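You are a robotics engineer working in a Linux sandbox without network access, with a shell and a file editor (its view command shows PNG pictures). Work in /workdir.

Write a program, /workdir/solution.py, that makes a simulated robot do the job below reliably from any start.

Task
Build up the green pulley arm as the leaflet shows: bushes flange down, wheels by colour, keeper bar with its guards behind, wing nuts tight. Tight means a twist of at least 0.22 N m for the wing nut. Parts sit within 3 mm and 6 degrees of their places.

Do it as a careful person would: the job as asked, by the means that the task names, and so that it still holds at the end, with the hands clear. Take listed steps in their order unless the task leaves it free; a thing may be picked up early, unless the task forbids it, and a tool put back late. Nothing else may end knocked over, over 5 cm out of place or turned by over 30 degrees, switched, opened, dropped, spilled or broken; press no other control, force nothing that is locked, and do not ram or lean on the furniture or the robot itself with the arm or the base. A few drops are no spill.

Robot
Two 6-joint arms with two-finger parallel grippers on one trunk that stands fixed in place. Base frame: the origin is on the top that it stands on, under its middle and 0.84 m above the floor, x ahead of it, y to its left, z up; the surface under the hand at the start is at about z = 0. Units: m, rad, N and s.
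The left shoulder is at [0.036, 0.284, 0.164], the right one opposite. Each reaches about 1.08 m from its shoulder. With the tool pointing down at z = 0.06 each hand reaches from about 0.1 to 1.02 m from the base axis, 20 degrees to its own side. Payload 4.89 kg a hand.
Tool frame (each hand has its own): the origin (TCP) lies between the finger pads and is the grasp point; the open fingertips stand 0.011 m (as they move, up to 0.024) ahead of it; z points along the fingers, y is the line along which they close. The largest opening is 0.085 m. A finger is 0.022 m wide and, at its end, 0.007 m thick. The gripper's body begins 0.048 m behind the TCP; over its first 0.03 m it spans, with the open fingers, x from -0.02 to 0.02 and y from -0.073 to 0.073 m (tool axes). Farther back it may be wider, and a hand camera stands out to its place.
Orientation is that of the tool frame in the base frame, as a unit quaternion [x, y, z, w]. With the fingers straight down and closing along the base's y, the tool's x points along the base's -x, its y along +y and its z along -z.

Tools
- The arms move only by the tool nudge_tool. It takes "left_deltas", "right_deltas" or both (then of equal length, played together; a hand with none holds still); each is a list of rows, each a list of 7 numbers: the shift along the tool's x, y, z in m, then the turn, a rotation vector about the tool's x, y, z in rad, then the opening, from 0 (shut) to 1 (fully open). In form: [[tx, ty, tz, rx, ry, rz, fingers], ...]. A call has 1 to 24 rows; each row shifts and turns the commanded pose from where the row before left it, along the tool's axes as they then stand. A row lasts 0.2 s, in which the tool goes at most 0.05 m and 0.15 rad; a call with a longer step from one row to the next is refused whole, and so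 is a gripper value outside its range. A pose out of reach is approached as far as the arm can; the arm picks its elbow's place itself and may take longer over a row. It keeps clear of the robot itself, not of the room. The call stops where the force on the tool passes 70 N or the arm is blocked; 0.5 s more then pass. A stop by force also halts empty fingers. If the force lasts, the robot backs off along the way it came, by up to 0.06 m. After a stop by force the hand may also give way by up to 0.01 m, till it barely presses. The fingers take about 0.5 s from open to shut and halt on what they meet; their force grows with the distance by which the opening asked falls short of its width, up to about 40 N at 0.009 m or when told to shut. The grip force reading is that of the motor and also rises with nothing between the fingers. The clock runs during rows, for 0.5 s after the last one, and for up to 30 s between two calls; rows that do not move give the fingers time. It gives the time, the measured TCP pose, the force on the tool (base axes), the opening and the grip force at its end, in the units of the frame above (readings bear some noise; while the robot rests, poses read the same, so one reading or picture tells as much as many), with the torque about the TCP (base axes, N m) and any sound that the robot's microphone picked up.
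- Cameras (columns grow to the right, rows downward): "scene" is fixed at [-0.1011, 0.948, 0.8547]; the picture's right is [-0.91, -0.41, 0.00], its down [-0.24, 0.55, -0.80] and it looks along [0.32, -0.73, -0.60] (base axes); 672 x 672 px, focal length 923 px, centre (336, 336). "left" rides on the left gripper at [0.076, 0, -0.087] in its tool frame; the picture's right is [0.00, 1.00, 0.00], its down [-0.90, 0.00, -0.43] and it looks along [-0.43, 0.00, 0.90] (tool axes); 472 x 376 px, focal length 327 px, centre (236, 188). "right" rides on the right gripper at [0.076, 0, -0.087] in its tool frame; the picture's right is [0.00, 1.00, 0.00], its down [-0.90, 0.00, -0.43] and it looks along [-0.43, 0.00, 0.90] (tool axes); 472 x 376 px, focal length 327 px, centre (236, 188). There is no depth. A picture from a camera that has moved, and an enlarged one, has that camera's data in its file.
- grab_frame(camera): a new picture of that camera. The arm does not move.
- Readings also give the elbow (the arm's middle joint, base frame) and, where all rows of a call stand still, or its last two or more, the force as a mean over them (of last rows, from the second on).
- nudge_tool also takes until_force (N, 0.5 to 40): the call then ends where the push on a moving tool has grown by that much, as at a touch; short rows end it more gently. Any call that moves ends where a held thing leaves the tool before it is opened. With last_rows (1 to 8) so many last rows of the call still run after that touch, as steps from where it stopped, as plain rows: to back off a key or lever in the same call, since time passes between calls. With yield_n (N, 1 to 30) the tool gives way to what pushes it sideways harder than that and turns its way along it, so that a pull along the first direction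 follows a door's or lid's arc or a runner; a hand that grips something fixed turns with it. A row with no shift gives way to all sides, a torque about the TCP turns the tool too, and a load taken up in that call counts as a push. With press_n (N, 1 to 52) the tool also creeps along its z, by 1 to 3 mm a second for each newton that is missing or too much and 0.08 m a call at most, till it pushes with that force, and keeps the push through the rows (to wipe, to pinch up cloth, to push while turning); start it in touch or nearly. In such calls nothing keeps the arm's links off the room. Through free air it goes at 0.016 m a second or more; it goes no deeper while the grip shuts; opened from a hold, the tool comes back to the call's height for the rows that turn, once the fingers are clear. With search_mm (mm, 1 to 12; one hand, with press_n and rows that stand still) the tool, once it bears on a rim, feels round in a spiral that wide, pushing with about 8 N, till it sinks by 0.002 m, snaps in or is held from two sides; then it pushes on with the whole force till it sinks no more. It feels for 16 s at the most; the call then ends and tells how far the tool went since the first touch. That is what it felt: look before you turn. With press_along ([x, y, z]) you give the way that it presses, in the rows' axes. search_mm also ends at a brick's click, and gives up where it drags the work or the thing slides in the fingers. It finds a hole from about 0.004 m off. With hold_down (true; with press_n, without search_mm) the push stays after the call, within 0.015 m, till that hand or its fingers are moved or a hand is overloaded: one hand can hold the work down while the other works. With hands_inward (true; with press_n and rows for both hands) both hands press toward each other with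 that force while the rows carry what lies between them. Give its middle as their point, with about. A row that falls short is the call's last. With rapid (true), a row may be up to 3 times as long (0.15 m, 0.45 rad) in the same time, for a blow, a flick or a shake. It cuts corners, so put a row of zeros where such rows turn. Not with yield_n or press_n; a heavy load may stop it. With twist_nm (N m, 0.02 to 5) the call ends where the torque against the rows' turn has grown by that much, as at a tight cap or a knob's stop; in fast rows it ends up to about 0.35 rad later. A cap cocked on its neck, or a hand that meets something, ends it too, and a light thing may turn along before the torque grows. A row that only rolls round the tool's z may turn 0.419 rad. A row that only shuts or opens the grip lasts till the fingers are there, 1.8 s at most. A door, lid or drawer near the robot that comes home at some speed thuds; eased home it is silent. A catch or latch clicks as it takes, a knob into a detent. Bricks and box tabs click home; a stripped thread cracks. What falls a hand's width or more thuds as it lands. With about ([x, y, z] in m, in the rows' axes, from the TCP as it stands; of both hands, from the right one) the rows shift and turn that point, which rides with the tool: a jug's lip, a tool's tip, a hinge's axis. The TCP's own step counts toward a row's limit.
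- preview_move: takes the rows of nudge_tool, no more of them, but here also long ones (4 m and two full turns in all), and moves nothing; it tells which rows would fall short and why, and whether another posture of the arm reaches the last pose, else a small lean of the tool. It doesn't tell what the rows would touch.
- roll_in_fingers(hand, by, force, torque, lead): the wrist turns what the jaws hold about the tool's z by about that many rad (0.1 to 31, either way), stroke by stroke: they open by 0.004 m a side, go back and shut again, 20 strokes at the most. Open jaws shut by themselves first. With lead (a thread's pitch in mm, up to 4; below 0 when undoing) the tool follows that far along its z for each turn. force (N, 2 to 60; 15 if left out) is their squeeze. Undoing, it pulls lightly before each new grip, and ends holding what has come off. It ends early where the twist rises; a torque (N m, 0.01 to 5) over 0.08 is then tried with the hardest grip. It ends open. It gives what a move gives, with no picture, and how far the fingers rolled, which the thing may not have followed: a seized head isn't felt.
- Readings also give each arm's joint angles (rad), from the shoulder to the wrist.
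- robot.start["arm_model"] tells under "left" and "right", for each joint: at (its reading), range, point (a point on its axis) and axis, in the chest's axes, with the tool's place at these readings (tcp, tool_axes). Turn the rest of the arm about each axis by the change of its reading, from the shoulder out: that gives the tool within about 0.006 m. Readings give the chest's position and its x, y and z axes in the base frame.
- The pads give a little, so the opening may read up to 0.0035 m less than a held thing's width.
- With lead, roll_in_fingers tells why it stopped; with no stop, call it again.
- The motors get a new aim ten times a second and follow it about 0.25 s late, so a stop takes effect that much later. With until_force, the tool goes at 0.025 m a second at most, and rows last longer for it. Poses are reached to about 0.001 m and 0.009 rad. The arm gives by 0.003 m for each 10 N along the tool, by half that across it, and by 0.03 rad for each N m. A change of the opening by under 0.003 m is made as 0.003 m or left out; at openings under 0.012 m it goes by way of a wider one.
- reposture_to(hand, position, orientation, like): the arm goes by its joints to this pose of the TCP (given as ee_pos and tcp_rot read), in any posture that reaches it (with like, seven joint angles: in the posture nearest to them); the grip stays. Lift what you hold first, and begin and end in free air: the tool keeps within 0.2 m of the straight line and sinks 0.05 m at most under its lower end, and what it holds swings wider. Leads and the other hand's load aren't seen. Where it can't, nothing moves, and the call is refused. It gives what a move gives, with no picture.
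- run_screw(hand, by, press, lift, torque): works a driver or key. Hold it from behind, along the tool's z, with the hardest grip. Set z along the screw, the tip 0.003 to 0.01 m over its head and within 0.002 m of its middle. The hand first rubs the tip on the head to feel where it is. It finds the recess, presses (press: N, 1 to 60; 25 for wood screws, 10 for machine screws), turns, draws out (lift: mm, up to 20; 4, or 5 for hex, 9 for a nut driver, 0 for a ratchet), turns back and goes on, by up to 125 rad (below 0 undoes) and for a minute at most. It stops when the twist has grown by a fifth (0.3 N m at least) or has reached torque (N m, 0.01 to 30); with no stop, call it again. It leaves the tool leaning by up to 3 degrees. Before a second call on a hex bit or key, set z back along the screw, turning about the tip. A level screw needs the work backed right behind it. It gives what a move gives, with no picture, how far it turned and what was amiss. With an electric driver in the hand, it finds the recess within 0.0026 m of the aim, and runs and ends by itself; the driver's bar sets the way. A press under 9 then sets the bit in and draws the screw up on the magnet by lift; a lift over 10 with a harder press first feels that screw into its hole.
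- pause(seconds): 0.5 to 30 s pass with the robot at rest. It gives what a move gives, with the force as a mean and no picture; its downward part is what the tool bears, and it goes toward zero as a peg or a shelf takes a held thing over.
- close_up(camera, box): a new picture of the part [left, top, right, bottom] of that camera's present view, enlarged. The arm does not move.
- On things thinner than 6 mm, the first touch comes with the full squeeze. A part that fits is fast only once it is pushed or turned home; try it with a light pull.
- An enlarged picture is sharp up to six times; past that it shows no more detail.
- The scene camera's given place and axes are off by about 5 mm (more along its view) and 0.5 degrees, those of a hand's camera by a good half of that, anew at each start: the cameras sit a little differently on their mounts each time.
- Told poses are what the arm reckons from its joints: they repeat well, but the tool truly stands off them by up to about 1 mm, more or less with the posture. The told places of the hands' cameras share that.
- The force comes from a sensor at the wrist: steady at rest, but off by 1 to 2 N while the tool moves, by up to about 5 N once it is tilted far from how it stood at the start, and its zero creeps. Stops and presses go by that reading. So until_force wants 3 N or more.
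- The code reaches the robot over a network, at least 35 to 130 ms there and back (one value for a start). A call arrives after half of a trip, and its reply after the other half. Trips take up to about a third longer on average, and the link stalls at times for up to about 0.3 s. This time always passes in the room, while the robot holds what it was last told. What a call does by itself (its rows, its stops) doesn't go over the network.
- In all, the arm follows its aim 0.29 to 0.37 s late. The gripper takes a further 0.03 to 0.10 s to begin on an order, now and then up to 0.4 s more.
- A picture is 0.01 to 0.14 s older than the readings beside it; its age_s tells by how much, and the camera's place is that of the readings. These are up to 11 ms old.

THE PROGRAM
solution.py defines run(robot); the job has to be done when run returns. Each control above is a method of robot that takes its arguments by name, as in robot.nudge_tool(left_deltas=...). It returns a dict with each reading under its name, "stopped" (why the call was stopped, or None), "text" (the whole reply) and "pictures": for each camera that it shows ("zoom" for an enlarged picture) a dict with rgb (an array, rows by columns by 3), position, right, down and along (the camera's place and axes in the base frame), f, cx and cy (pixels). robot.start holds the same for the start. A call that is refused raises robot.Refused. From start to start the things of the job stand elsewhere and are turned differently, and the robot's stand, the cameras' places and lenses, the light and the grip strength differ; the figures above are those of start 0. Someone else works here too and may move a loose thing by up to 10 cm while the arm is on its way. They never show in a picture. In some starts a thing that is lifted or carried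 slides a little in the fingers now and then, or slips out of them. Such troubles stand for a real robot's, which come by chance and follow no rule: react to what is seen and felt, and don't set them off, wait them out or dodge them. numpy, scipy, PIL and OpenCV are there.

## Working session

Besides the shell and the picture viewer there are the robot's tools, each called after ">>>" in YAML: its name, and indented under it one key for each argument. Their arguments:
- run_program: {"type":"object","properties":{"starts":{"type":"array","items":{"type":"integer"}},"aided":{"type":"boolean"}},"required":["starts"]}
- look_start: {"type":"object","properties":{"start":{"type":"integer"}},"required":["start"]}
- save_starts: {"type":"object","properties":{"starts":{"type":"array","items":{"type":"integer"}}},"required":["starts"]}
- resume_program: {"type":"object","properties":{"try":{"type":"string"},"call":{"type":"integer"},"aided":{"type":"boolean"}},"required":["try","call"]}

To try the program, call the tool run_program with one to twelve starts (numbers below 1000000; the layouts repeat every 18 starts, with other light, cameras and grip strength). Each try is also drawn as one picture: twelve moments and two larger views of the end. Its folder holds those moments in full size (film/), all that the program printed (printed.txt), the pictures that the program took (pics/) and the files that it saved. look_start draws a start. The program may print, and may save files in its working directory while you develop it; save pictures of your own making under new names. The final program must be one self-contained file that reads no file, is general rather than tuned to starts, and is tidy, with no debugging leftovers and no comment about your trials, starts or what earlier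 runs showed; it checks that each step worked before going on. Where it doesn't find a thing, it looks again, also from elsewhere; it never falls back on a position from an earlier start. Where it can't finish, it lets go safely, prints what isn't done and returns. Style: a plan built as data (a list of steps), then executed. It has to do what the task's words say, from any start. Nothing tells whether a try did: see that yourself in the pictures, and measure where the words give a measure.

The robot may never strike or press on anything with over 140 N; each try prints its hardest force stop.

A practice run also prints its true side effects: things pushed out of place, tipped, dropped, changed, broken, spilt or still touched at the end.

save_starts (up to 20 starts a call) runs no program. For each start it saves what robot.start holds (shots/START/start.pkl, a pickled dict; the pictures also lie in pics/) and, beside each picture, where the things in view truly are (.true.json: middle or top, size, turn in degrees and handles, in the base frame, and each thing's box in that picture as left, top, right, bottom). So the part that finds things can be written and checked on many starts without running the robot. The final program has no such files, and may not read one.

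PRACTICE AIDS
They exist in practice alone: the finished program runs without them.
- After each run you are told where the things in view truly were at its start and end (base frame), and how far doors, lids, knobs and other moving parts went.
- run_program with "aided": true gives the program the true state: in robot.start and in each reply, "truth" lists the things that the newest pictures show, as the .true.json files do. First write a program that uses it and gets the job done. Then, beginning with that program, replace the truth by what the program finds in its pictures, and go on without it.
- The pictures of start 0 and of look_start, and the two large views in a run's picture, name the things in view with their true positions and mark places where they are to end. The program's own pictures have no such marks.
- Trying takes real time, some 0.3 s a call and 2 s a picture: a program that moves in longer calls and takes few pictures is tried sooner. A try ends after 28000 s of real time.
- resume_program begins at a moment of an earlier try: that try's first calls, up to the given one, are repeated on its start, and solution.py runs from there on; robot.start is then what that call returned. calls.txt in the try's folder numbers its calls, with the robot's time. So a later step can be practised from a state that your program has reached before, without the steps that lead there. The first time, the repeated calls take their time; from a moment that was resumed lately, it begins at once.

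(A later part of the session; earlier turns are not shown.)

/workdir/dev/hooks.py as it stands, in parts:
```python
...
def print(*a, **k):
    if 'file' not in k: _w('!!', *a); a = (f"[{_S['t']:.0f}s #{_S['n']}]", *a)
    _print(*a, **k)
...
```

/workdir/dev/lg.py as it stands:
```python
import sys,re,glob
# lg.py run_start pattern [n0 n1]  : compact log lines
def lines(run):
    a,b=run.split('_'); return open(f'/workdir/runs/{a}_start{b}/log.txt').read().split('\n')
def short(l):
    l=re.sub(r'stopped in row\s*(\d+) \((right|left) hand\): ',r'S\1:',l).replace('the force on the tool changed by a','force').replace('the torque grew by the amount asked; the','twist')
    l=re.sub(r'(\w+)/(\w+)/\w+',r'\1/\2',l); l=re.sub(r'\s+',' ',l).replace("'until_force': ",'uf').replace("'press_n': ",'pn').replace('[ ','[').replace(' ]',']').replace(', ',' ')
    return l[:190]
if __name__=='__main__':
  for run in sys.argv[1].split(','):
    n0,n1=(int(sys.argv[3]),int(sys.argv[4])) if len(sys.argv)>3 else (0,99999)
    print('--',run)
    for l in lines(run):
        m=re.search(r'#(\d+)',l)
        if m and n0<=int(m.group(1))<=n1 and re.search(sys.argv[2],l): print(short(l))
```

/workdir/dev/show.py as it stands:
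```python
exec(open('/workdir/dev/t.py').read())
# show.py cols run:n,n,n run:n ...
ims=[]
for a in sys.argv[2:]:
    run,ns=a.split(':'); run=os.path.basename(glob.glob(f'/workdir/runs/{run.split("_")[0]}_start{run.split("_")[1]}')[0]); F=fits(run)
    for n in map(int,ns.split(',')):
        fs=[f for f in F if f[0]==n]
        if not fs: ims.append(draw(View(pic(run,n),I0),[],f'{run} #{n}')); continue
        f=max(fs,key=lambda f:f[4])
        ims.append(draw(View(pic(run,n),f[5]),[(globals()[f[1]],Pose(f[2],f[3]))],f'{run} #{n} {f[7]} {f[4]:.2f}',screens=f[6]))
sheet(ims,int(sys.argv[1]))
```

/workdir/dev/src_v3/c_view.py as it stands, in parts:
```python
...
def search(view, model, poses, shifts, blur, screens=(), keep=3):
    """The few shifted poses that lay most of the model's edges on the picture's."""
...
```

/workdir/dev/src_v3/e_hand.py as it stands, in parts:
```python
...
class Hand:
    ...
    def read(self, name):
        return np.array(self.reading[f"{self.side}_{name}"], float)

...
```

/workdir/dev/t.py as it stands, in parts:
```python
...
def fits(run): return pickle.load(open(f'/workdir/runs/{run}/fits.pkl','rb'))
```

```bash
cd /workdir && python3 dev/lg.py 028_30 'FIT|PINCH|!!|STEP|reach|set_jaws|carry_to' 452 960 | grep -v 'screw_down\|NUT 0\.[0-4]' | cut -c1-170
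```

```text
-- 028_30
 674.8 #453 == STEP screw the wing nut tight on stud 2
 678.7 #456 FIT measure_stud/resume STUD_END 0.86 [231.2 -37.3 62.] tilt 0.0 hd 0.0
 681.3 #458 FIT recognise/find_part NUT 0.79 [448.7 -131.5 3.7] tilt 0.0 hd 1.7
 686.7 #462 FIT take/fetch NUT 0.77 [448.8 -131.3 3.9] tilt 0.0 hd 1.9
 693.0 #465 feel/reach {uf4} p [448.9 -130.6 30.6] ln [-0.2 0.1] yw 1.6 j 0.33 F [0.2 -0.7 1.6] Tz 0.01 w 34.7 
 694.3 #466 set_jaws/reach p [448.9 -130.6 30.6] ln [-0.2 0.1] yw 1.6 j 0.33 F [0.1 -0.6 1.3] Tz 0.01 w 16.8 
 698.6 #470 FIT measure_stud/hold_over STUD_END 0.89 [231.2 -37.2 62.] tilt 0.0 hd 0.0
 698.6 #471 FIT measure_held/g NUT 0.83 [270.7 -37.5 98.3] tilt 0.7 hd 0.4
 727.5 #485 set_jaws/start_thread p [231.8 -37.3 86.4] ln [-0.8 -0.3] yw -19.6 j 1.18 F [-0.4 -0.3 1.3] Tz 0.01 w 49.5 
 815.8 #533 FIT seen_on_stud/fit_nut NUT 0.75 [230.7 -37.1 55.1] tilt 0.4 hd 56.9
 815.8 #533 == STEP screw the wing nut tight on stud 3
 835.5 #541 FIT recognise/survey NUT 0.74 [370.6 -282.8 1.5] tilt 0.0 hd 2.1
 835.5 #543 FIT recognise/survey NUT 0.75 [369.7 -243.5 10.3] tilt 90.3 hd 143.2
 843.8 #545 FIT recognise/find_part NUT 0.75 [370. -243.3 10.9] tilt 90.8 hd 143.1
 863.5 #553 feel/reach {uf4} p [381. -229. 25.9] ln [-0.1 -0.2] yw -126.6 j 2.38 F [0.6 0.2 1.8] Tz 0.02 w 45.6 S16:forces much as
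 864.6 #554 set_jaws/reach p [380.8 -228.5 28.4] ln [0.1 0.1] yw -126.6 j 2.38 F [-1.9 0.1 10.9] Tz -0.02 w 9.7 
 864.6 #554 !! screw the wing nut tight on stud 3: the fingers did not close on the fallen wing nut
 866.2 #555 set_jaws/let_go/<module> p [380.7 -228.5 28.3] ln [0.2 0.1] yw -126.6 j 2.38 F [-0.1 -0.2 0.8] Tz 0.0 w 25.7 
 868.8 #557 == STEP screw the wing nut tight on stud 3
 873.5 #560 FIT measure_stud/resume STUD_END 0.89 [230.3 -117.2 62.] tilt 0.0 hd 0.0
 876.1 #562 FIT recognise/find_part NUT 0.74 [378.6 -289.2 2.9] tilt 0.0 hd 6.3
 881.4 #566 FIT take/fetch NUT 0.78 [378.7 -289.2 3.8] tilt 0.0 hd 6.4
 887.5 #569 feel/reach {uf4} p [378.4 -288.9 38.6] ln [0. -0.] yw 6.2 j -0.12 F [-0.2 -0.2 0.8] Tz 0.01 w 34.3 S13:forces much as
 887.5 #569 !! screw the wing nut tight on stud 3: the fingers met something on their way to the wing nut
 890.1 #571 == STEP screw the wing nut tight on stud 3
 892.3 #574 FIT measure_stud/resume STUD_END 0.83 [230.1 -117.2 62.] tilt 0.0 hd 0.0
 903.2 #578 FIT recognise/find_part NUT 0.74 [377. -289. 3.5] tilt 0.0 hd 5.6
 903.2 #578 PINCH [377. -289. 40.] [0. -0.] 90 w 39
 917.4 #584 feel/reach {uf4} p [377. -289.2 40.5] ln [-0.4 0.1] yw 89.4 j -1.56 F [0.1 -0.1 2.2] Tz 0.02 w 48.4 
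 919.1 #585 set_jaws/reach p [376.9 -289.2 40.6] ln [-0.4 0.1] yw 89.4 j -1.56 F [0.1 -0.3 2.2] Tz 0.02 w 39.4 
 921.2 #586 shift/caught p [376.8 -289.3 43.8] ln [-0.4 0.1] yw 89.4 j -1.56 F [0.1 -0.3 1.1] Tz 0.01 w 39.4 
 923.3 #587 shift/caught p [377.2 -289.3 48.7] ln [-0.4 0.1] yw 89.4 j -1.56 F [-0.1 -0.5 0.1] Tz 0.0 w 39.4 
 928.0 #588 feel/carry_to {uf4} p [376.7 -289. 108.3] ln [-0.4 0.1] yw 89.4 j -1.56 F [0.2 -0.1 0.4] Tz 0.0 w 39.4 
 931.2 #590 move/travel p [433. -14.5 126.7] ln [0.2 -0.] yw 89.4 j -0.98 F [-0.7 -0.7 1.0] Tz 0.0 w 39.4 
 932.1 #591 move/carry_to p [432.8 -15.7 99.3] ln [0.2 -0.] yw 89.8 j -0.99 F [0.1 0.0 1.3] Tz 0.02 w 39.4 
 934.4 #592 feel/descend {uf6} p [433.2 -15.4 59.6] ln [0.2 -0.] yw 89.8 j -0.99 F [-0.5 -0.1 1.1] Tz 0.03 w 39.4 
 935.7 #593 move/descend p [433.2 -15.4 59.9] ln [0.2 -0.] yw 89.8 j -0.99 F [-0.5 -0.2 0.9] Tz 0.02 w 39.4 
 939.3 #594 feel/carry_to {uf4} p [433.1 -15.4 40.7] ln [0.2 -0.] yw 89.8 j -0.99 F [0.2 0.1 1.4] Tz 0.02 w 39.4 S15:forces much as
 940.4 #595 set_jaws/carry_to p [433.1 -15.4 40.7] ln [0.2 -0.] yw 89.8 j -0.99 F [0.2 0.1 0.9] Tz 0.02 w 49.5 
 941.9 #596 move/carry_to p [433. -15.4 80.4] ln [0.2 -0.] yw 89.8 j -0.99 F [-0.7 -0.3 0.4] Tz -0.01 w 49.5 
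 942.8 #597 move/rise p [432.6 -15.8 125.2] ln [0.2 -0.] yw 89.8 j -0.99 F [0.5 0.6 0.8] Tz 0.0 w 49.5 
 946.5 #599 FIT recognise/find_part NUT 0.78 [433.2 -15.2 3.8] tilt 0.0 hd 6.6
 952.1 #603 FIT take/fetch NUT 0.81 [433. -15.1 4.1] tilt 0.0 hd 6.7
 958.6 #606 feel/reach {uf4} p [433.8 -15. 30.4] ln [0. -0.] yw 6.7 j 0.46 F [0.3 -0.5 1.3] Tz 0.02 w 34.3 
 959.8 #607 set_jaws/reach p [433.8 -15. 30.5] ln [0. -0.] yw 6.7 j 0.46 F [0.2 -0.5 1.5] Tz 0.01 w 16.8 
 964.3 #611 FIT measure_stud/hold_over STUD_END 0.83 [229.9 -117.1 62.] tilt 0.0 hd 0.0
 964.3 #612 FIT measure_held/g NUT 0.51 [270.1 -117.1 96.7] tilt 0.1 hd -2.4
 964.3 #612 FIT measure_held/g NUT 0.78 [269.7 -117.2 97.2] tilt 0.4 hd 9.0
 994.4 #626 set_jaws/start_thread p [229.7 -117.1 86.2] ln [-0.5 -0.9] yw -29.1 j 1.18 F [-0.1 0.0 1.0] Tz 0.01 w 49.9 
1082.6 #671 FIT seen_on_stud/fit_nut NUT 0.73 [228.5 -117.6 55.3] tilt 1.0 hd 62.4
1082.6 #671 == STEP screw the wing nut tight on stud 4
1085.8 #674 FIT recognise/survey NUT 0.77 [358.7 -261.2 10.8] tilt 89.7 hd -22.9
1090.6 #676 FIT recognise/find_part NUT 0.75 [359.3 -261.2 10.1] tilt 89.4 hd -23.6
1107.8 #684 feel/reach {uf4} p [352.9 -277.8 35.4] ln [0.2 0.1] yw 66.2 j -1.13 F [0.1 0.0 1.5] Tz 0.01 w 45.6 S12:forces much as
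1107.8 #684 !! screw the wing nut tight on stud 4: the fingers met something on their way to the wing nut
1110.4 #686 == STEP screw the wing nut tight on stud 4
1113.5 #689 FIT measure_stud/resume STUD_END 0.83 [227.6 -197.7 62.] tilt 0.0 hd 0.0
1115.9 #691 FIT recognise/find_part NUT 0.75 [359.2 -261.3 10.] tilt 89.2 hd -23.3
1115.9 #691 PINCH [358.6 -272.7 27.8] [0. -0.] 20 w 33
1131.0 #697 feel/reach {uf4} p [358.3 -273. 32.1] ln [-0. 0.2] yw 19.9 j -0.30 F [0.1 -0.7 2.3] Tz 0.02 w 42.5 S18:forces much as
1132.3 #698 set_jaws/reach p [359.1 -272.9 36.] ln [-0. 0.1] yw 19.9 j -0.30 F [-0.7 0.5 10.8] Tz 0.04 w 10.1 
1134.2 #699 shift/caught p [358.6 -272.6 35.8] ln [-0.1 0.1] yw 19.9 j -0.30 F [0.2 -0.4 1.1] Tz 0.01 w 10.1 
1136.1 #700 shift/caught p [358.4 -272.6 40.] ln [-0.1 0.1] yw 19.9 j -0.30 F [-0.2 -0.1 0.7] Tz 0.0 w 10.1 
1141.1 #701 feel/carry_to {uf4} p [357.7 -272.6 100.7] ln [-0.2 0.2] yw 19.9 j -0.30 F [0.1 -0.1 0.9] Tz 0.0 w 10.1 
1144.7 #703 move/travel p [434.4 -16.6 127.] ln [0.3 -0.2] yw 19.8 j 0.23 F [-0.4 -1.0 0.8] Tz 0.0 w 10.1 
1146.5 #704 move/carry_to p [432.9 -13.6 99.4] ln [-0.2 0.1] yw 19.3 j 0.25 F [-0.4 -0.2 1.0] Tz 0.02 w 10.1 
1148.8 #705 feel/descend {uf6} p [433.1 -13.6 59.2] ln [-0.2 0.1] yw 19.3 j 0.25 F [-0.2 -0.5 1.6] Tz 0.01 w 10.1 
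1150.1 #706 move/descend p [433.1 -13.6 59.4] ln [-0.2 0.1] yw 19.3 j 0.25 F [-0.1 -0.4 1.3] Tz 0.02 w 10.1 
1154.5 #707 feel/carry_to {uf4} p [432.8 -14.2 35.7] ln [-0.2 0.1] yw 19.3 j 0.25 F [-0.2 0.3 1.7] Tz 0.03 w 10.1 S19:forces much as
1155.5 #708 set_jaws/carry_to p [432.8 -14.2 35.7] ln [-0.2 0.1] yw 19.3 j 0.25 F [-0.4 0.2 1.2] Tz 0.03 w 20.3 
1157.0 #709 move/carry_to p [432.8 -14.4 75.5] ln [-0.2 0.1] yw 19.3 j 0.25 F [0.2 -0.3 0.8] Tz -0.01 w 20.3 
1158.1 #710 move/rise p [432.5 -14.2 125.5] ln [-0.1 -0.] yw 19.3 j 0.25 F [0.0 -0.5 0.3] Tz 0.0 w 20.3 
1159.8 #712 FIT recognise/find_part NUT 0.77 [425. -12.4 10.6] tilt 88.3 hd 18.8
1177.4 #718 feel/reach {uf4} p [431. -30. 25.5] ln [0. -0.] yw 109.4 j -1.35 F [0.0 -0.2 1.2] Tz 0.02 w 45.2 S18:forces much as
1179.3 #719 set_jaws/reach p [430.9 -29.5 26.7] ln [0. -0.] yw 109.3 j -1.35 F [-0.6 -1.4 4.5] Tz 0.0 w 37.4 
1181.2 #720 shift/caught p [430.5 -29.5 29.7] ln [0. -0.] yw 109.3 j -1.35 F [0.0 -0.9 0.7] Tz 0.0 w 37.4 
1183.1 #721 shift/caught p [430.6 -29.6 33.7] ln [0. -0.] yw 109.3 j -1.35 F [0.4 -0.4 1.0] Tz -0.02 w 37.4 
1187.8 #722 feel/carry_to {uf4} p [430.4 -29.4 93.1] ln [0. -0.] yw 109.3 j -1.35 F [0.3 -0.8 -0.2] Tz -0.01 w 37.4 
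1190.2 #724 move/travel p [431. -191.1 125.6] ln [-0.2 -0.1] yw 90.0 j -1.33 F [0.0 -0.1 0.8] Tz 0.01 w 37.4 
1191.3 #725 move/carry_to p [430.9 -186. 119.5] ln [-15.2 0.1] yw 90.0 j -1.17 F [0.4 -0.5 0.4] Tz -0.04 w 0.0 S3:the held thing left the tool; the commanded 
1194.2 #726 move/carry_to p [430.1 -173.9 99.6] ln [-59.9 -0.2] yw 90.1 j -0.58 F [1.4 -2.1 -0.8] Tz -0.29 w 0.0 
1196.6 #727 feel/descend {uf6} p [430.9 -174.3 59.9] ln [-59.9 -0.2] yw 90.0 j -0.58 F [0.8 -1.8 -1.0] Tz -0.21 w 0.0 
1197.9 #728 move/descend p [430.2 -173.6 59.7] ln [-59.9 -0.2] yw 90.0 j -0.58 F [1.6 -1.6 -0.9] Tz -0.31 w 0.0 
1197.9 #728 !! screw the wing nut tight on stud 4: the wing nut is no longer in the fingers
1199.0 #729 set_jaws/let_go/<module> p [430.2 -173.6 59.7] ln [-59.9 -0.2] yw 90.0 j -0.58 F [1.5 -1.7 -0.9] Tz -0.29 w 16.0 
1202.5 #731 == STEP screw the wing nut tight on stud 4
1206.6 #734 FIT measure_stud/resume STUD_END 0.87 [227.8 -197.7 62.] tilt 0.0 hd 0.0
1209.9 #741 FIT recognise/survey NUT 0.50 [523. 82.5 10.1] tilt 93.4 hd 5.9
1209.9 #752 FIT recognise/survey NUT 0.76 [358.5 -96.5 15.2] tilt 123.3 hd -77.9
1239.5 #754 FIT recognise/find_part NUT 0.76 [359.2 -96.4 13.2] tilt 117.0 hd -79.7
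1253.9 #762 feel/reach {uf4} p [343.1 -99.2 42.2] ln [-0. 0.1] yw 10.7 j 0.34 F [0.3 -0.5 1.6] Tz 0.03 w 44.9 S5:forces much as 
1253.9 #762 !! screw the wing nut tight on stud 4: the fingers met something on their way to the wing nut
1256.3 #764 == STEP screw the wing nut tight on stud 4
1258.0 #767 FIT measure_stud/resume STUD_END 0.85 [227.9 -197.6 62.] tilt 0.0 hd 0.0
1260.5 #769 FIT recognise/find_part NUT 0.75 [359.4 -96.6 13.3] tilt 116.8 hd -80.0
1260.5 #769 PINCH [351.5 -103.3 27.2] [0. -0.] -45 w 31
1276.0 #775 feel/reach {uf4} p [351.5 -103.5 27.6] ln [-0.3 0.1] yw -45.0 j 1.30 F [0.2 -0.1 1.7] Tz 0.03 w 41.0 
1277.1 #776 set_jaws/reach p [351.6 -103.4 28.1] ln [-0.3 0.1] yw -45.0 j 1.30 F [-0.1 -0.2 2.9] Tz 0.0 w 11.3 
1279.1 #777 shift/caught p [351.4 -103.6 31.] ln [-0.3 0.1] yw -45.0 j 1.30 F [-0.5 -0.2 0.6] Tz 0.0 w 11.3 
1281.0 #778 shift/caught p [351.8 -102.7 35.3] ln [-0.3 0.1] yw -45.0 j 1.30 F [0.2 -0.5 0.3] Tz 0.0 w 11.3 
1285.9 #779 feel/carry_to {uf4} p [351.8 -102.5 96.9] ln [-0.4 0.] yw -45.0 j 1.30 F [0.4 -0.1 0.4] Tz 0.0 w 11.3 
1288.1 #781 move/travel p [433.7 -15.5 125.2] ln [0.2 0.3] yw -45.6 j 1.37 F [0.1 -0.6 0.0] Tz 0.02 w 11.3 
1289.0 #782 move/carry_to p [433.2 -15. 99.6] ln [0.1 -0.1] yw -45.2 j 1.37 F [-0.2 0.0 1.7] Tz 0.02 w 11.3 
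1291.3 #783 feel/descend {uf6} p [433.1 -14.8 59.9] ln [0. -0.3] yw -45.1 j 1.37 F [-0.3 -0.1 1.4] Tz 0.02 w 11.3 
1292.7 #784 move/descend p [433.1 -14.8 59.8] ln [0. -0.3] yw -45.1 j 1.37 F [-0.3 -0.1 1.5] Tz 0.02 w 11.3 
1298.1 #785 feel/carry_to {uf4} p [433.3 -15.1 28.1] ln [0. -0.3] yw -45.1 j 1.37 F [0.0 0.1 1.8] Tz 0.02 w 11.3 S24:forces much as
1299.2 #786 set_jaws/carry_to p [433.3 -15.2 28.] ln [0.2 -0.2] yw -45.2 j 1.37 F [-0.3 -0.3 1.6] Tz 0.02 w 21.5 
1300.9 #787 move/carry_to p [433.1 -15.1 67.9] ln [0.1 -0.1] yw -45.2 j 1.37 F [-0.3 0.1 1.2] Tz 0.0 w 21.5 
1302.0 #788 move/rise p [433. -15.3 125.4] ln [0.1 -0.3] yw -45.2 j 1.37 F [-0.3 -0.4 1.0] Tz 0.0 w 21.5 
1304.5 #790 FIT recognise/find_part NUT 0.75 [414.6 -1.9 11.] tilt 89.0 hd 13.9
1323.8 #798 feel/reach {uf4} p [419.9 -19.2 25.8] ln [-0. 0.2] yw 104.1 j -1.23 F [-0.5 -1.7 7.8] Tz 0.04 w 44.9 S18:forces much as
1325.6 #799 set_jaws/reach p [419.1 -19.2 26.7] ln [0. -0.] yw 104.6 j -1.24 F [-0.4 -0.4 4.9] Tz 0.02 w 37.8 
1327.5 #800 shift/caught p [418.8 -19.5 29.6] ln [0.1 -0.1] yw 104.6 j -1.24 F [-0.3 -0.2 1.0] Tz 0.0 w 37.8 
1329.6 #801 shift/caught p [418.7 -19.4 33.6] ln [0.1 -0.1] yw 104.5 j -1.24 F [-0.7 0.1 0.4] Tz 0.0 w 37.8 
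1334.3 #802 feel/carry_to {uf4} p [418.5 -19.5 93.9] ln [0. -0.] yw 104.5 j -1.24 F [0.1 -0.1 1.0] Tz -0.01 w 37.8 
1336.8 #804 move/travel p [430.1 -191. 125.] ln [0.1 -0.1] yw 89.8 j -1.33 F [-0.4 0.1 0.9] Tz 0.0 w 37.8 
1339.4 #805 move/carry_to p [431.4 -173.7 100.2] ln [-60.1 0.] yw 89.9 j -0.57 F [1.4 -2.2 -1.4] Tz -0.29 w 37.8 
1341.7 #806 feel/descend {uf6} p [431.5 -173.7 59.9] ln [-60.1 0.1] yw 89.8 j -0.57 F [1.3 -2.8 -0.5] Tz -0.28 w 37.8 
1343.0 #807 move/descend p [431.4 -173.7 60.] ln [-60. -0.] yw 89.9 j -0.57 F [1.5 -2.8 -0.5] Tz -0.29 w 37.8 
1347.7 #808 feel/carry_to {uf4} p [430.5 -174.9 28.8] ln [-60.1 0.1] yw 89.8 j -0.57 F [0.8 -2.7 -0.4] Tz -0.21 w 0.0 S21:the held thing left the tool; the commanded
1348.8 #809 set_jaws/carry_to p [430.6 -174.9 28.8] ln [-60.1 0.1] yw 89.8 j -0.57 F [0.8 -2.7 -0.6] Tz -0.21 w 10.1 
1350.3 #810 move/carry_to p [430.4 -175.2 69.] ln [-60.1 0.1] yw 89.8 j -0.57 F [1.6 -2.4 -1.0] Tz -0.34 w 10.1 
1351.4 #811 move/rise p [430.2 -175.2 125.5] ln [-59.9 0.] yw 89.9 j -0.58 F [0.9 -2.5 -1.2] Tz -0.25 w 10.1 
1365.0 #823 FIT recognise/survey NUT 0.75 [405.2 -130.1 11.6] tilt 92.3 hd 140.0
1381.2 #825 FIT recognise/find_part NUT 0.77 [404.8 -129.9 9.2] tilt 90.6 hd 139.1
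1401.0 #833 feel/reach {uf4} p [415.7 -116.7 25.8] ln [-0.2 0.1] yw -131.0 j 2.70 F [-0.4 -0.5 1.5] Tz 0.03 w 45.2 S17:forces much as
1402.7 #834 set_jaws/reach p [416.4 -116.3 26.6] ln [0. -0.] yw -131.0 j 2.70 F [-1.0 -0.7 4.2] Tz 0.01 w 37.4 
1404.6 #835 shift/caught p [416.5 -116.6 29.9] ln [0. -0.] yw -131.0 j 2.70 F [0.0 -0.4 1.4] Tz 0.0 w 37.4 
1406.5 #836 shift/caught p [416.4 -116.6 33.5] ln [0. -0.] yw -131.0 j 2.70 F [0.0 -0.3 0.9] Tz 0.0 w 37.4 
1411.5 #837 feel/carry_to {uf4} p [415.8 -116.5 94.] ln [0. -0.] yw -131.0 j 2.70 F [0.7 -0.1 1.0] Tz 0.0 w 37.4 
1417.9 #839 move/travel p [429. -37.7 124.8] ln [-0.1 -0.1] yw 40.2 j -0.15 F [0.0 -0.5 0.8] Tz 0.01 w 37.4 
1419.9 #840 move/travel p [432.7 -14.9 124.2] ln [-0.2 -0.1] yw 90.0 j -0.99 F [0.5 -0.9 1.3] Tz 0.01 w 0.0 S7:the held thing left the tool; the commanded heard: thud
1420.8 #841 move/travel p [432.6 -14.9 125.6] ln [-0.1 -0.2] yw 89.8 j -0.98 F [-0.2 -0.5 0.9] Tz 0.01 w 0.0 
1423.4 #842 move/carry_to p [432.7 3.4 99.8] ln [-60. -0.2] yw 90.3 j -0.41 F [0.9 -2.8 -0.6] Tz -0.23 w 0.0 
1425.7 #843 feel/descend {uf6} p [432.4 2.8 59.9] ln [-60.1 -0.1] yw 90.2 j -0.41 F [1.4 -2.2 -0.5] Tz -0.29 w 0.0 
1427.0 #844 move/descend p [432.3 2.8 60.2] ln [-60. -0.] yw 90.2 j -0.41 F [1.4 -1.9 -0.6] Tz -0.29 w 0.0 
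1427.0 #844 !! screw the wing nut tight on stud 4: the wing nut is no longer in the fingers
1428.2 #845 set_jaws/let_go/<module> p [433.1 3.6 59.9] ln [-60. -0.] yw 90.2 j -0.41 F [1.1 -2.2 -0.5] Tz -0.25 w 16.0 
1430.6 #847 == STEP screw the wing nut tight on stud 4
1434.7 #850 FIT measure_stud/resume STUD_END 0.81 [227.7 -197.6 62.] tilt 0.0 hd 0.0
1438.1 #855 FIT recognise/survey NUT 0.78 [369.7 97.5 9.7] tilt 87.5 hd 179.2
1445.8 #857 FIT recognise/find_part NUT 0.80 [369.5 97.1 9.7] tilt 89.7 hd 179.6
1464.7 #865 feel/reach {uf4} p [370.6 114.8 25.5] ln [-0.1 -0.4] yw -90.3 j 2.40 F [0.6 -0.2 1.8] Tz 0.04 w 45.2 S17:forces much as
1466.4 #866 set_jaws/reach p [370.1 114.6 27.] ln [0.1 -0.2] yw -90.3 j 2.40 F [1.3 1.2 3.8] Tz 0.0 w 37.4 
1468.5 #867 shift/caught p [370.1 114.2 29.8] ln [-0.1 -0.4] yw -90.3 j 2.40 F [0.0 -0.8 0.6] Tz 0.01 w 37.4 
1470.4 #868 shift/caught p [370. 114.4 33.3] ln [-0.1 -0.4] yw -90.3 j 2.40 F [-0.2 -0.3 0.5] Tz 0.0 w 37.4 
1475.1 #869 feel/carry_to {uf4} p [370.2 114.6 93.7] ln [-0.1 -0.4] yw -90.3 j 2.40 F [0.8 0.3 0.8] Tz 0.0 w 37.4 
1481.6 #871 move/travel p [429.8 -9.3 124.9] ln [-0.2 0.1] yw 82.6 j -0.85 F [-0.5 0.3 1.5] Tz 0.02 w 37.4 
1482.5 #872 move/travel p [432.6 -14.6 124.9] ln [-0.2 0.1] yw 89.8 j -0.98 F [0.4 0.9 1.1] Tz 0.01 w 37.4 
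1485.2 #873 move/carry_to p [432.2 2.5 100.7] ln [-60. 0.] yw 90.1 j -0.41 F [1.4 -2.3 -1.1] Tz -0.29 w 37.4 
1487.5 #874 feel/descend {uf6} p [432. 2.7 61.2] ln [-59.9 -0.] yw 90.1 j -0.41 F [1.1 -2.1 0.0] Tz -0.25 w 37.4 
1488.8 #875 move/descend p [432.1 2.7 60.9] ln [-59.9 -0.] yw 90.1 j -0.41 F [1.2 -2.1 0.1] Tz -0.26 w 37.4 
1493.5 #876 feel/carry_to {uf4} p [432.1 1. 28.1] ln [-59.9 -0.] yw 90.1 j -0.41 F [2.0 -2.3 -0.9] Tz -0.35 w 0.0 S22:the held thing left the tool; the commanded
1494.6 #877 set_jaws/carry_to p [432.1 1. 28.] ln [-59.9 -0.] yw 90.1 j -0.41 F [2.0 -2.4 -0.9] Tz -0.35 w 10.1 
1496.3 #878 move/carry_to p [432.1 1. 68.1] ln [-59.9 -0.] yw 90.1 j -0.41 F [0.6 -2.3 -1.1] Tz -0.21 w 10.1 
1497.5 #879 move/rise p [432.2 1.2 125.1] ln [-59.8 0.1] yw 90.0 j -0.41 F [1.7 -2.0 -1.1] Tz -0.35 w 10.1 
1511.2 #887 FIT recognise/survey NUT 0.73 [423.1 40.5 15.2] tilt 119.8 hd -139.4
1520.8 #889 FIT recognise/find_part NUT 0.81 [423.3 40.5 13.9] tilt 120.1 hd -138.7
1538.3 #897 feel/reach {uf4} p [412.9 51.8 25.5] ln [-0.2 -0.2] yw -47.6 j 1.53 F [0.0 -0.8 1.8] Tz 0.02 w 45.2 S14:forces much as
1540.0 #898 set_jaws/reach p [412.8 51.7 26.5] ln [-0. -0.1] yw -48.2 j 1.54 F [-0.3 -0.9 4.3] Tz 0.02 w 38.6 
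1542.1 #899 shift/caught p [412.8 51.8 29.] ln [-0.2 -0.1] yw -48.2 j 1.54 F [0.0 -0.3 1.0] Tz 0.01 w 38.6 
1544.2 #900 shift/caught p [412.9 51.8 33.1] ln [-0.2 -0.1] yw -48.2 j 1.54 F [0.4 -0.2 0.3] Tz -0.01 w 38.6 
1549.1 #901 feel/carry_to {uf4} p [412.9 52.1 94.1] ln [-0.2 -0.1] yw -48.2 j 1.54 F [0.2 -0.7 0.5] Tz -0.01 w 38.6 
1554.7 #903 move/travel p [433.7 -14.9 125.] ln [-0.1 0.2] yw 90.2 j -0.99 F [-0.2 -0.1 0.2] Tz 0.01 w 38.6 
1556.5 #904 move/carry_to p [433.1 -4. 100.9] ln [-34.1 -0.2] yw 90.0 j -0.70 F [0.5 -1.7 0.0] Tz -0.1 w 38.6 
1558.8 #905 feel/descend {uf6} p [432.8 -3.9 60.8] ln [-34. -0.2] yw 90.0 j -0.70 F [1.1 -1.9 0.7] Tz -0.13 w 38.6 
1560.1 #906 move/descend p [432.8 -3.9 60.9] ln [-34.1 -0.2] yw 90.0 j -0.70 F [1.0 -1.6 0.7] Tz -0.12 w 38.6 
1565.7 #907 feel/carry_to {uf4} p [432.7 -4.4 28.8] ln [-34.1 -0.2] yw 90.0 j -0.70 F [0.6 -1.0 -0.1] Tz -0.11 w 38.6 S24:forces much as
1566.8 #908 set_jaws/carry_to p [432.7 -4.4 28.8] ln [-34.1 -0.2] yw 90.0 j -0.70 F [0.7 -1.0 0.3] Tz -0.11 w 48.8 
1568.3 #909 move/carry_to p [432.9 -4.2 69.3] ln [-34. -0.2] yw 90.1 j -0.70 F [0.3 -1.3 -0.1] Tz -0.11 w 48.8 
1569.4 #910 move/rise p [433.1 -3.9 124.9] ln [-34.2 -0.2] yw 90.2 j -0.70 F [0.7 -1.7 -0.3] Tz -0.14 w 48.8 
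1573.3 #912 FIT recognise/find_part NUT 0.85 [430.6 2.5 10.] tilt 93.3 hd -0.2
1592.0 #920 feel/reach {uf4} p [430.6 -14.8 25.8] ln [0. -0.2] yw 90.8 j -1.00 F [-0.2 -0.4 1.5] Tz 0.02 w 44.9 S17:forces much as
1593.7 #921 set_jaws/reach p [430.8 -14.9 26.8] ln [0. -0.] yw 90.8 j -1.00 F [-0.7 -0.5 4.7] Tz 0.03 w 37.8 
1595.6 #922 shift/caught p [430.5 -14.7 29.5] ln [0. -0.] yw 90.8 j -1.00 F [0.0 -0.3 1.4] Tz -0.01 w 37.8 
1597.7 #923 shift/caught p [430.6 -14.8 33.2] ln [0. -0.] yw 90.8 j -1.00 F [0.0 0.0 0.6] Tz -0.01 w 37.8 
1602.4 #924 feel/carry_to {uf4} p [429.9 -15.2 93.7] ln [0. -0.] yw 90.8 j -1.00 F [-0.5 0.0 0.6] Tz -0.01 w 37.8 
1604.9 #926 move/travel p [430.5 -191.2 124.] ln [0.2 0.2] yw 89.8 j -1.33 F [-0.3 -0.2 0.3] Tz 0.01 w 37.8 
1607.6 #927 move/carry_to p [430.8 -173.5 100.5] ln [-60.1 -0.3] yw 90.0 j -0.57 F [1.1 -2.9 -0.7] Tz -0.25 w 37.8 
1608.4 #928 feel/descend {uf6} p [431. -173.5 93.9] ln [-60.1 -0.1] yw 89.8 j -0.57 F [0.3 -2.0 -0.4] Tz -0.15 w 0.0 S2:the held thing left the tool; the commanded 
1609.8 #929 move/descend p [430.9 -173.7 61.1] ln [-60. -0.2] yw 89.9 j -0.57 F [0.5 -2.2 -0.2] Tz -0.16 w 0.0 
1609.8 #929 !! screw the wing nut tight on stud 4: the wing nut is no longer in the fingers
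1610.9 #930 set_jaws/let_go/<module> p [430.8 -174. 60.2] ln [-60. -0.2] yw 89.9 j -0.57 F [1.0 -2.3 -0.5] Tz -0.23 w 16.0 
1612.0 #931 == STEP screw the wing nut tight on stud 4
1616.1 #934 FIT measure_stud/resume STUD_END 0.84 [227.9 -197.3 62.] tilt 0.0 hd 0.0
1619.5 #942 FIT recognise/survey NUT 0.77 [482.6 -87.4 8.3] tilt 92.0 hd -177.4
1641.0 #947 FIT recognise/find_part NUT 0.92 [481.7 -86.8 11.2] tilt 90.2 hd -177.0
1658.2 #954 feel/reach {uf4} p [482. -69. 32.5] ln [-0.2 -0.] yw -87.1 j 1.97 F [-0.5 -0.3 1.6] Tz 0.03 w 45.2 S14:forces much as
1658.2 #954 !! screw the wing nut tight on stud 4: the fingers met something on their way to the wing nut
1664.2 #957 !! Not done: screw the wing nut tight on stud 4; take the hand away
```

```bash
cd /workdir && python3 dev/show.py 3 028_30:442,454,547 && ls runs/028_start30/pics | awk -F_ '{print $1}' | sort -un | tail -60 | tr '\n' ' '
```

```text
Traceback (most recent call last):
  File "/workdir/dev/show.py", line 8, in <module>
    if not fs: ims.append(draw(View(pic(run,n),I0),[],f'{run} #{n}')); continue
                                    ~~~^^^^^^^
  File "<string>", line 27, in pic
ValueError: 454 is not in list
```

```bash
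cd /workdir && python3 dev/show.py 3 028_30:442,545,676,712,790,912 && cat dev/x6.py | head -50; cat dev/t.py
```

```text
# ---- experiment: security of the wing-tip grip
_res = []
def _carry(self, kind, place, R):
    hand = self.hand; at = hand.pose; w0 = hand.width; z0 = at.p[2]; f0 = hand.push
    self.failed_grips.pop()
    hand.feel(-at.R[:, 2] * 0.06, 4, 3 * MM)
    w1 = hand.width
    hand.rise(TRAVEL)
    hand.move(hand.pose.shifted([0, 0.03, 0]), rest=20); hand.move(hand.pose.shifted([0, -0.03, 0]), rest=20)
    w2 = hand.width; rel = None
    if w2 > 0.03:
        exp = at.inverse() @ _S['part']; tool = hand.pose
        v = hand.look_at((tool @ exp).place([0, 0, 0.01]), 0.07)
        f = fit(v, NUT, [tool @ exp @ Pose(np.zeros(3), rz(r)) for r in np.arange(-5, 6) * 0.08], level_grid(3 * MM, 0.6 * MM) @ tool.R.T, [0.004] * 3 + [0.1] * 3, 0.4 * MM, hand.fingers(), keep=5)
        q = tool.inverse() @ f.pose
        tips = q.place([[0.0194, 0, 0.015], [-0.0194, 0, 0.015]])
        rel = (round(f.score, 2), ((fingertips(w2) - tips[:, 2]) * 1000).round(1), (tips[:, 0] * 1000).round(1))
        hand.move(at.shifted(UP * 0.012)); hand.feel(-UP * 0.016, 4, 1.5 * MM)
    hand.set_jaws(0.05); hand.move(hand.pose.shifted(UP * 0.04), pace=0.01); hand.rise(TRAVEL)
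    _print(f'share {SHARE[0]} lean {np.degrees(at.tilt) - 180:.1f} z {z0*1000:.1f} F {f0} w {w0*1000:.1f} {w1*1000:.1f} {w2*1000:.1f} depth', rel)
Job.carry_to = _carry
def _exp(job):
    hand = job.hand; job.survey(SURVEYS[0], NUTS, 4); part = None
    for note in list(job.seen):
        if note[0] is NUTS:
            p, _ = job.find_part(NUTS, None, note[2], 4)
            if p.tilt > FALLEN: part = p
    for k in range(8):
        SHARE[0] = (0, 0.25)[k % 2]
        job.failed_grips = []
        part, _ = job.find_part(NUTS, None, part.p, 4); _S['part'] = part
        if part.tilt > OVERTURNED: _print('overturned')
        try: job.stand_up(NUTS, part, part.p)
        except Setback as e: _print('share', SHARE[0], e, hand.width, hand.pose.p[2]); job.let_go()
PLAN = PLAN[:6] + [('exp', _step('exp', _exp), ())]
ATTEMPTS = 2
import sys, pickle, glob, time
for _f in sorted(glob.glob('/workdir/src/[a-z]_*.py')): exec(compile(open(_f).read(), _f, 'exec'))
from PIL import Image, ImageDraw
np.set_printoptions(suppress=True, linewidth=200, precision=3)
I0 = np.zeros(7)
CAL = pickle.load(open('/workdir/dev/cal.pkl','rb'))
S12 = [0,2,4,5,7,8,11,12,13,14,15,16]
def L(run, n): return pickle.load(open(f'/workdir/runs/{run}/{n}.pkl', 'rb'))
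def tru(d, name): return [t for t in d['truth'] if name in t['name']]
def draw(view, items=(), text='', k=1, screens=()):
    im = Image.fromarray(view.rgb.astype(np.uint8)); im = im.resize((im.width*k, im.height*k), Image.BICUBIC); D = ImageDraw.Draw(im)
    for model, pose in items:
        for u, v in view.project(model.edges(pose, view.camera.p, screens)[0]) * k:
            D.rectangle([u-.5, v-.5, u+.5, v+.5], fill=(255, 0, 255))
    D.text((3, 3), text, fill=(0, 255, 255), stroke_width=1, stroke_fill=(0,0,0)); return im
def sheet(ims, cols, name='a', scale=1):
    ims = [im.resize((int(im.width*scale), int(im.height*scale)), Image.LANCZOS) if scale != 1 else im for im in ims]
    w, h = max(i.width for i in ims), max(i.height for i in ims)
    W = Image.new('RGB', (w*cols, h*((len(ims)+cols-1)//cols)))
    for i, im in enumerate(ims): W.paste(im, (i%cols*w, i//cols*h))
    W.save(f'/workdir/view/{name}.png')
import json, os
def pic(run, n):
    calls=[l.split() for l in open(f'/workdir/runs/{run}/calls.txt')]
    ks=[int(c[0]) for c in calls if c[-1] in('grab_frame','close_up')]
    fs=[f for f in sorted(glob.glob(f'/workdir/runs/{run}/pics/*.png'),key=lambda f:int(os.path.basename(f).split('_')[0])) if not os.path.basename(f).startswith('000')]
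    f=fs[ks.index(n)]
    j=json.load(open(f[:-4]+'.json')); j['rgb']=np.array(Image.open(f).convert('RGB')); return j
def fits(run): return pickle.load(open(f'/workdir/runs/{run}/fits.pkl','rb'))
```

View /workdir/view/a.png

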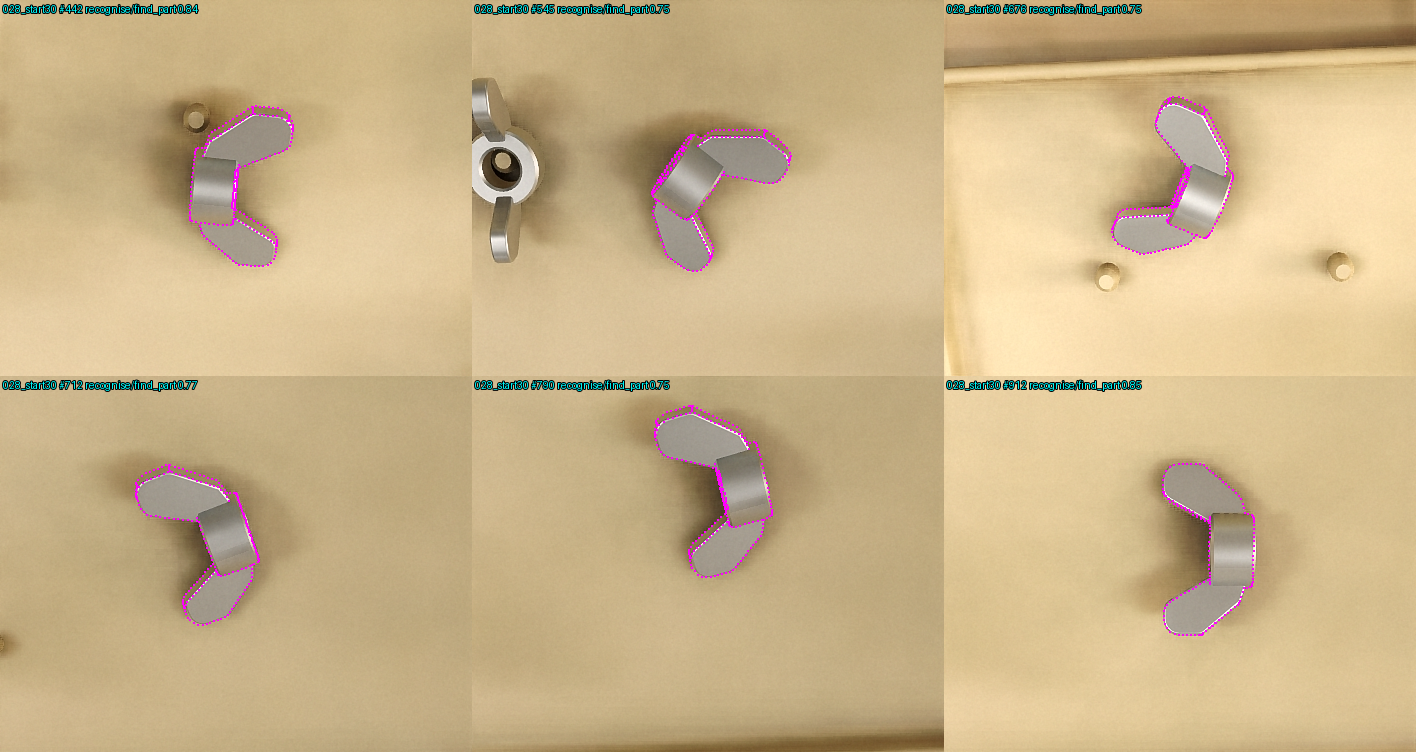

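```bash
cd /workdir && cat > dev/lying.py <<'E'
exec(open('/workdir/dev/t.py').read())
import re
for r in sys.argv[1:]:
  for d in sorted(glob.glob(f'/workdir/runs/{r}_start*')):
    run=os.path.basename(d)
    try: F=fits(run)
    except Exception: continue
    log=open(d+'/log.txt').read().split('\n')
    for f in F:
        if f[1]=='NUT' and 'find_part' in f[7] and f[4]>0.6 and f[3][2,2]<0.7:
            R=f[3]; nxt=[]
            for l in log:
                m=re.search(r'#(\d+)',l)
                if m and f[0]<int(m.group(1))<f[0]+24:
                    if 'set_jaws/reach' in l: nxt.append('w'+re.search(r' w ([\d.]+)',l).group(1))
                    if 'left the tool' in l and ('carry' in l): nxt.append('LEFT:'+l.split()[2][:14])
                    if '!!' in l: nxt.append(l.split(': ')[-1][:28]); break
                    if 'PINCH' in l: nxt.append('pinch')
                    if 'find_part' in l and 'FIT' in l: break
            print(run[:3],run[9:],f[0],f'tilt {math.degrees(math.acos(R[2,2])):.0f} roll {math.degrees(math.asin(R[2,0])):.0f}',*nxt)
E
python3 dev/lying.py 021 024 028
```

```text
021 56 566 tilt 88 roll 14 the fingers did not close ac
021 56 588 tilt 92 roll 19
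021 61 470 tilt 90 roll 20
021 63 480 tilt 90 roll 18
021 66 404 tilt 90 roll 19
024 91 511 tilt 89 roll 20 w26.5 the fingers did not close on
024 91 604 tilt 89 roll 20 w10.7
024 91 626 tilt 86 roll -14 w26.5 the fingers did not close on
024 91 647 tilt 121 roll 2 w10.5
024 91 669 tilt 90 roll -15 w39.3 LEFT:feel/carry_to/
024 91 702 tilt 120 roll 1 the fingers met something on
024 91 721 tilt 120 roll 1 w22.5
024 91 747 tilt 90 roll 19 w38.9
024 91 771 tilt 121 roll -1 w38.9 LEFT:feel/carry_to/
024 91 800 tilt 92 roll -18 w38.9
024 91 824 tilt 121 roll 0 w38.9 the arm was blocked; the com
024 91 856 tilt 90 roll -19 w26.5 the fingers did not close on
024 91 876 tilt 88 roll -19 w31.9 LEFT:feel/carry_to/
024 91 903 tilt 121 roll -1 w38.9 the arm was blocked (hand on
024 91 935 tilt 121 roll -1 w38.9 the arm was blocked (hand on
024 92 597 tilt 88 roll 13 the fingers met something on
024 92 613 tilt 88 roll 13 w20.0
024 92 634 tilt 89 roll 21 w39.2
024 94 523 tilt 93 roll -15 w26.7 the fingers did not close on
024 94 617 tilt 120 roll 0 w10.8
024 94 638 tilt 91 roll 11 the fingers met something on
024 94 660 tilt 88 roll 11 w11.1
024 94 681 tilt 92 roll 16 w26.4 the fingers did not close on
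024 94 702 tilt 91 roll 18 w20.1
024 94 723 tilt 91 roll 7 w38.4 LEFT:move/travel/ca
024 94 749 tilt 89 roll 19 w11.1 the fingers did not close on
024 94 769 tilt 92 roll 19 w19.2
024 94 790 tilt 89 roll 19 w38.7
024 97 553 tilt 93 roll 19 w25.9 the fingers did not close on
024 97 661 tilt 93 roll 17 w20.2
024 97 704 tilt 93 roll 17 w19.1
024 97 726 tilt 90 roll -19 w11.2 the fingers did not close on
024 97 746 tilt 91 roll -19 w15.8
024 97 767 tilt 90 roll -19 w39.2 LEFT:shift/caught/c
024 97 797 tilt 89 roll -19 w39.2
024 98 582 tilt 91 roll -3 w38.1
028 20 600 tilt 88 roll -2 the fingers met something on
028 20 615 tilt 89 roll -3 w19.7
028 20 636 tilt 91 roll -20 w38.1
028 22 512 tilt 92 roll -16 the fingers met something on
028 22 599 tilt 93 roll -15 w19.9
028 22 620 tilt 87 roll -10 w37.9 LEFT:feel/carry_to/
028 22 650 tilt 90 roll -19 w15.6 the fingers did not close on
028 22 667 tilt 92 roll -18 w13.2
028 22 688 tilt 93 roll -19 w37.9 LEFT:feel/carry_to/
028 22 717 tilt 91 roll -12 w37.9 LEFT:feel/carry_to/
028 25 532 tilt 90 roll 20 w37.6
028 26 608 tilt 92 roll -2 w38.3
028 27 530 tilt 91 roll -4 w37.6 LEFT:feel/carry_to/
028 30 442 tilt 89 roll 19 w16.0 the fingers did not close on
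028 30 545 tilt 91 roll 19 w9.7 the fingers did not close on
028 30 676 tilt 89 roll -18 the fingers met something on
028 30 691 tilt 89 roll -18 w10.1
028 30 712 tilt 88 roll -18 w37.4 LEFT:move/carry_to/ the wing nut is no longer in
028 30 754 tilt 117 roll 1 the fingers met something on
028 30 769 tilt 117 roll 2 w11.3
028 30 790 tilt 89 roll -19 w37.8 LEFT:feel/carry_to/
028 30 825 tilt 91 roll -15 w37.4 LEFT:move/travel/ca the wing nut is no longer in
028 30 857 tilt 90 roll -15 w37.4 LEFT:feel/carry_to/
028 30 889 tilt 120 roll 2 w38.6
028 30 912 tilt 93 roll 14 w37.8 LEFT:feel/descend/c the wing nut is no longer in
028 30 947 tilt 90 roll -19 the fingers met something on
028 32 597 tilt 89 roll -18 the fingers met something on
028 32 612 tilt 89 roll -19 w9.9
028 32 633 tilt 92 roll -19 w38.0
028 37 552 tilt 90 roll 19 w37.5
028 91 520 tilt 88 roll 20 w37.6
```

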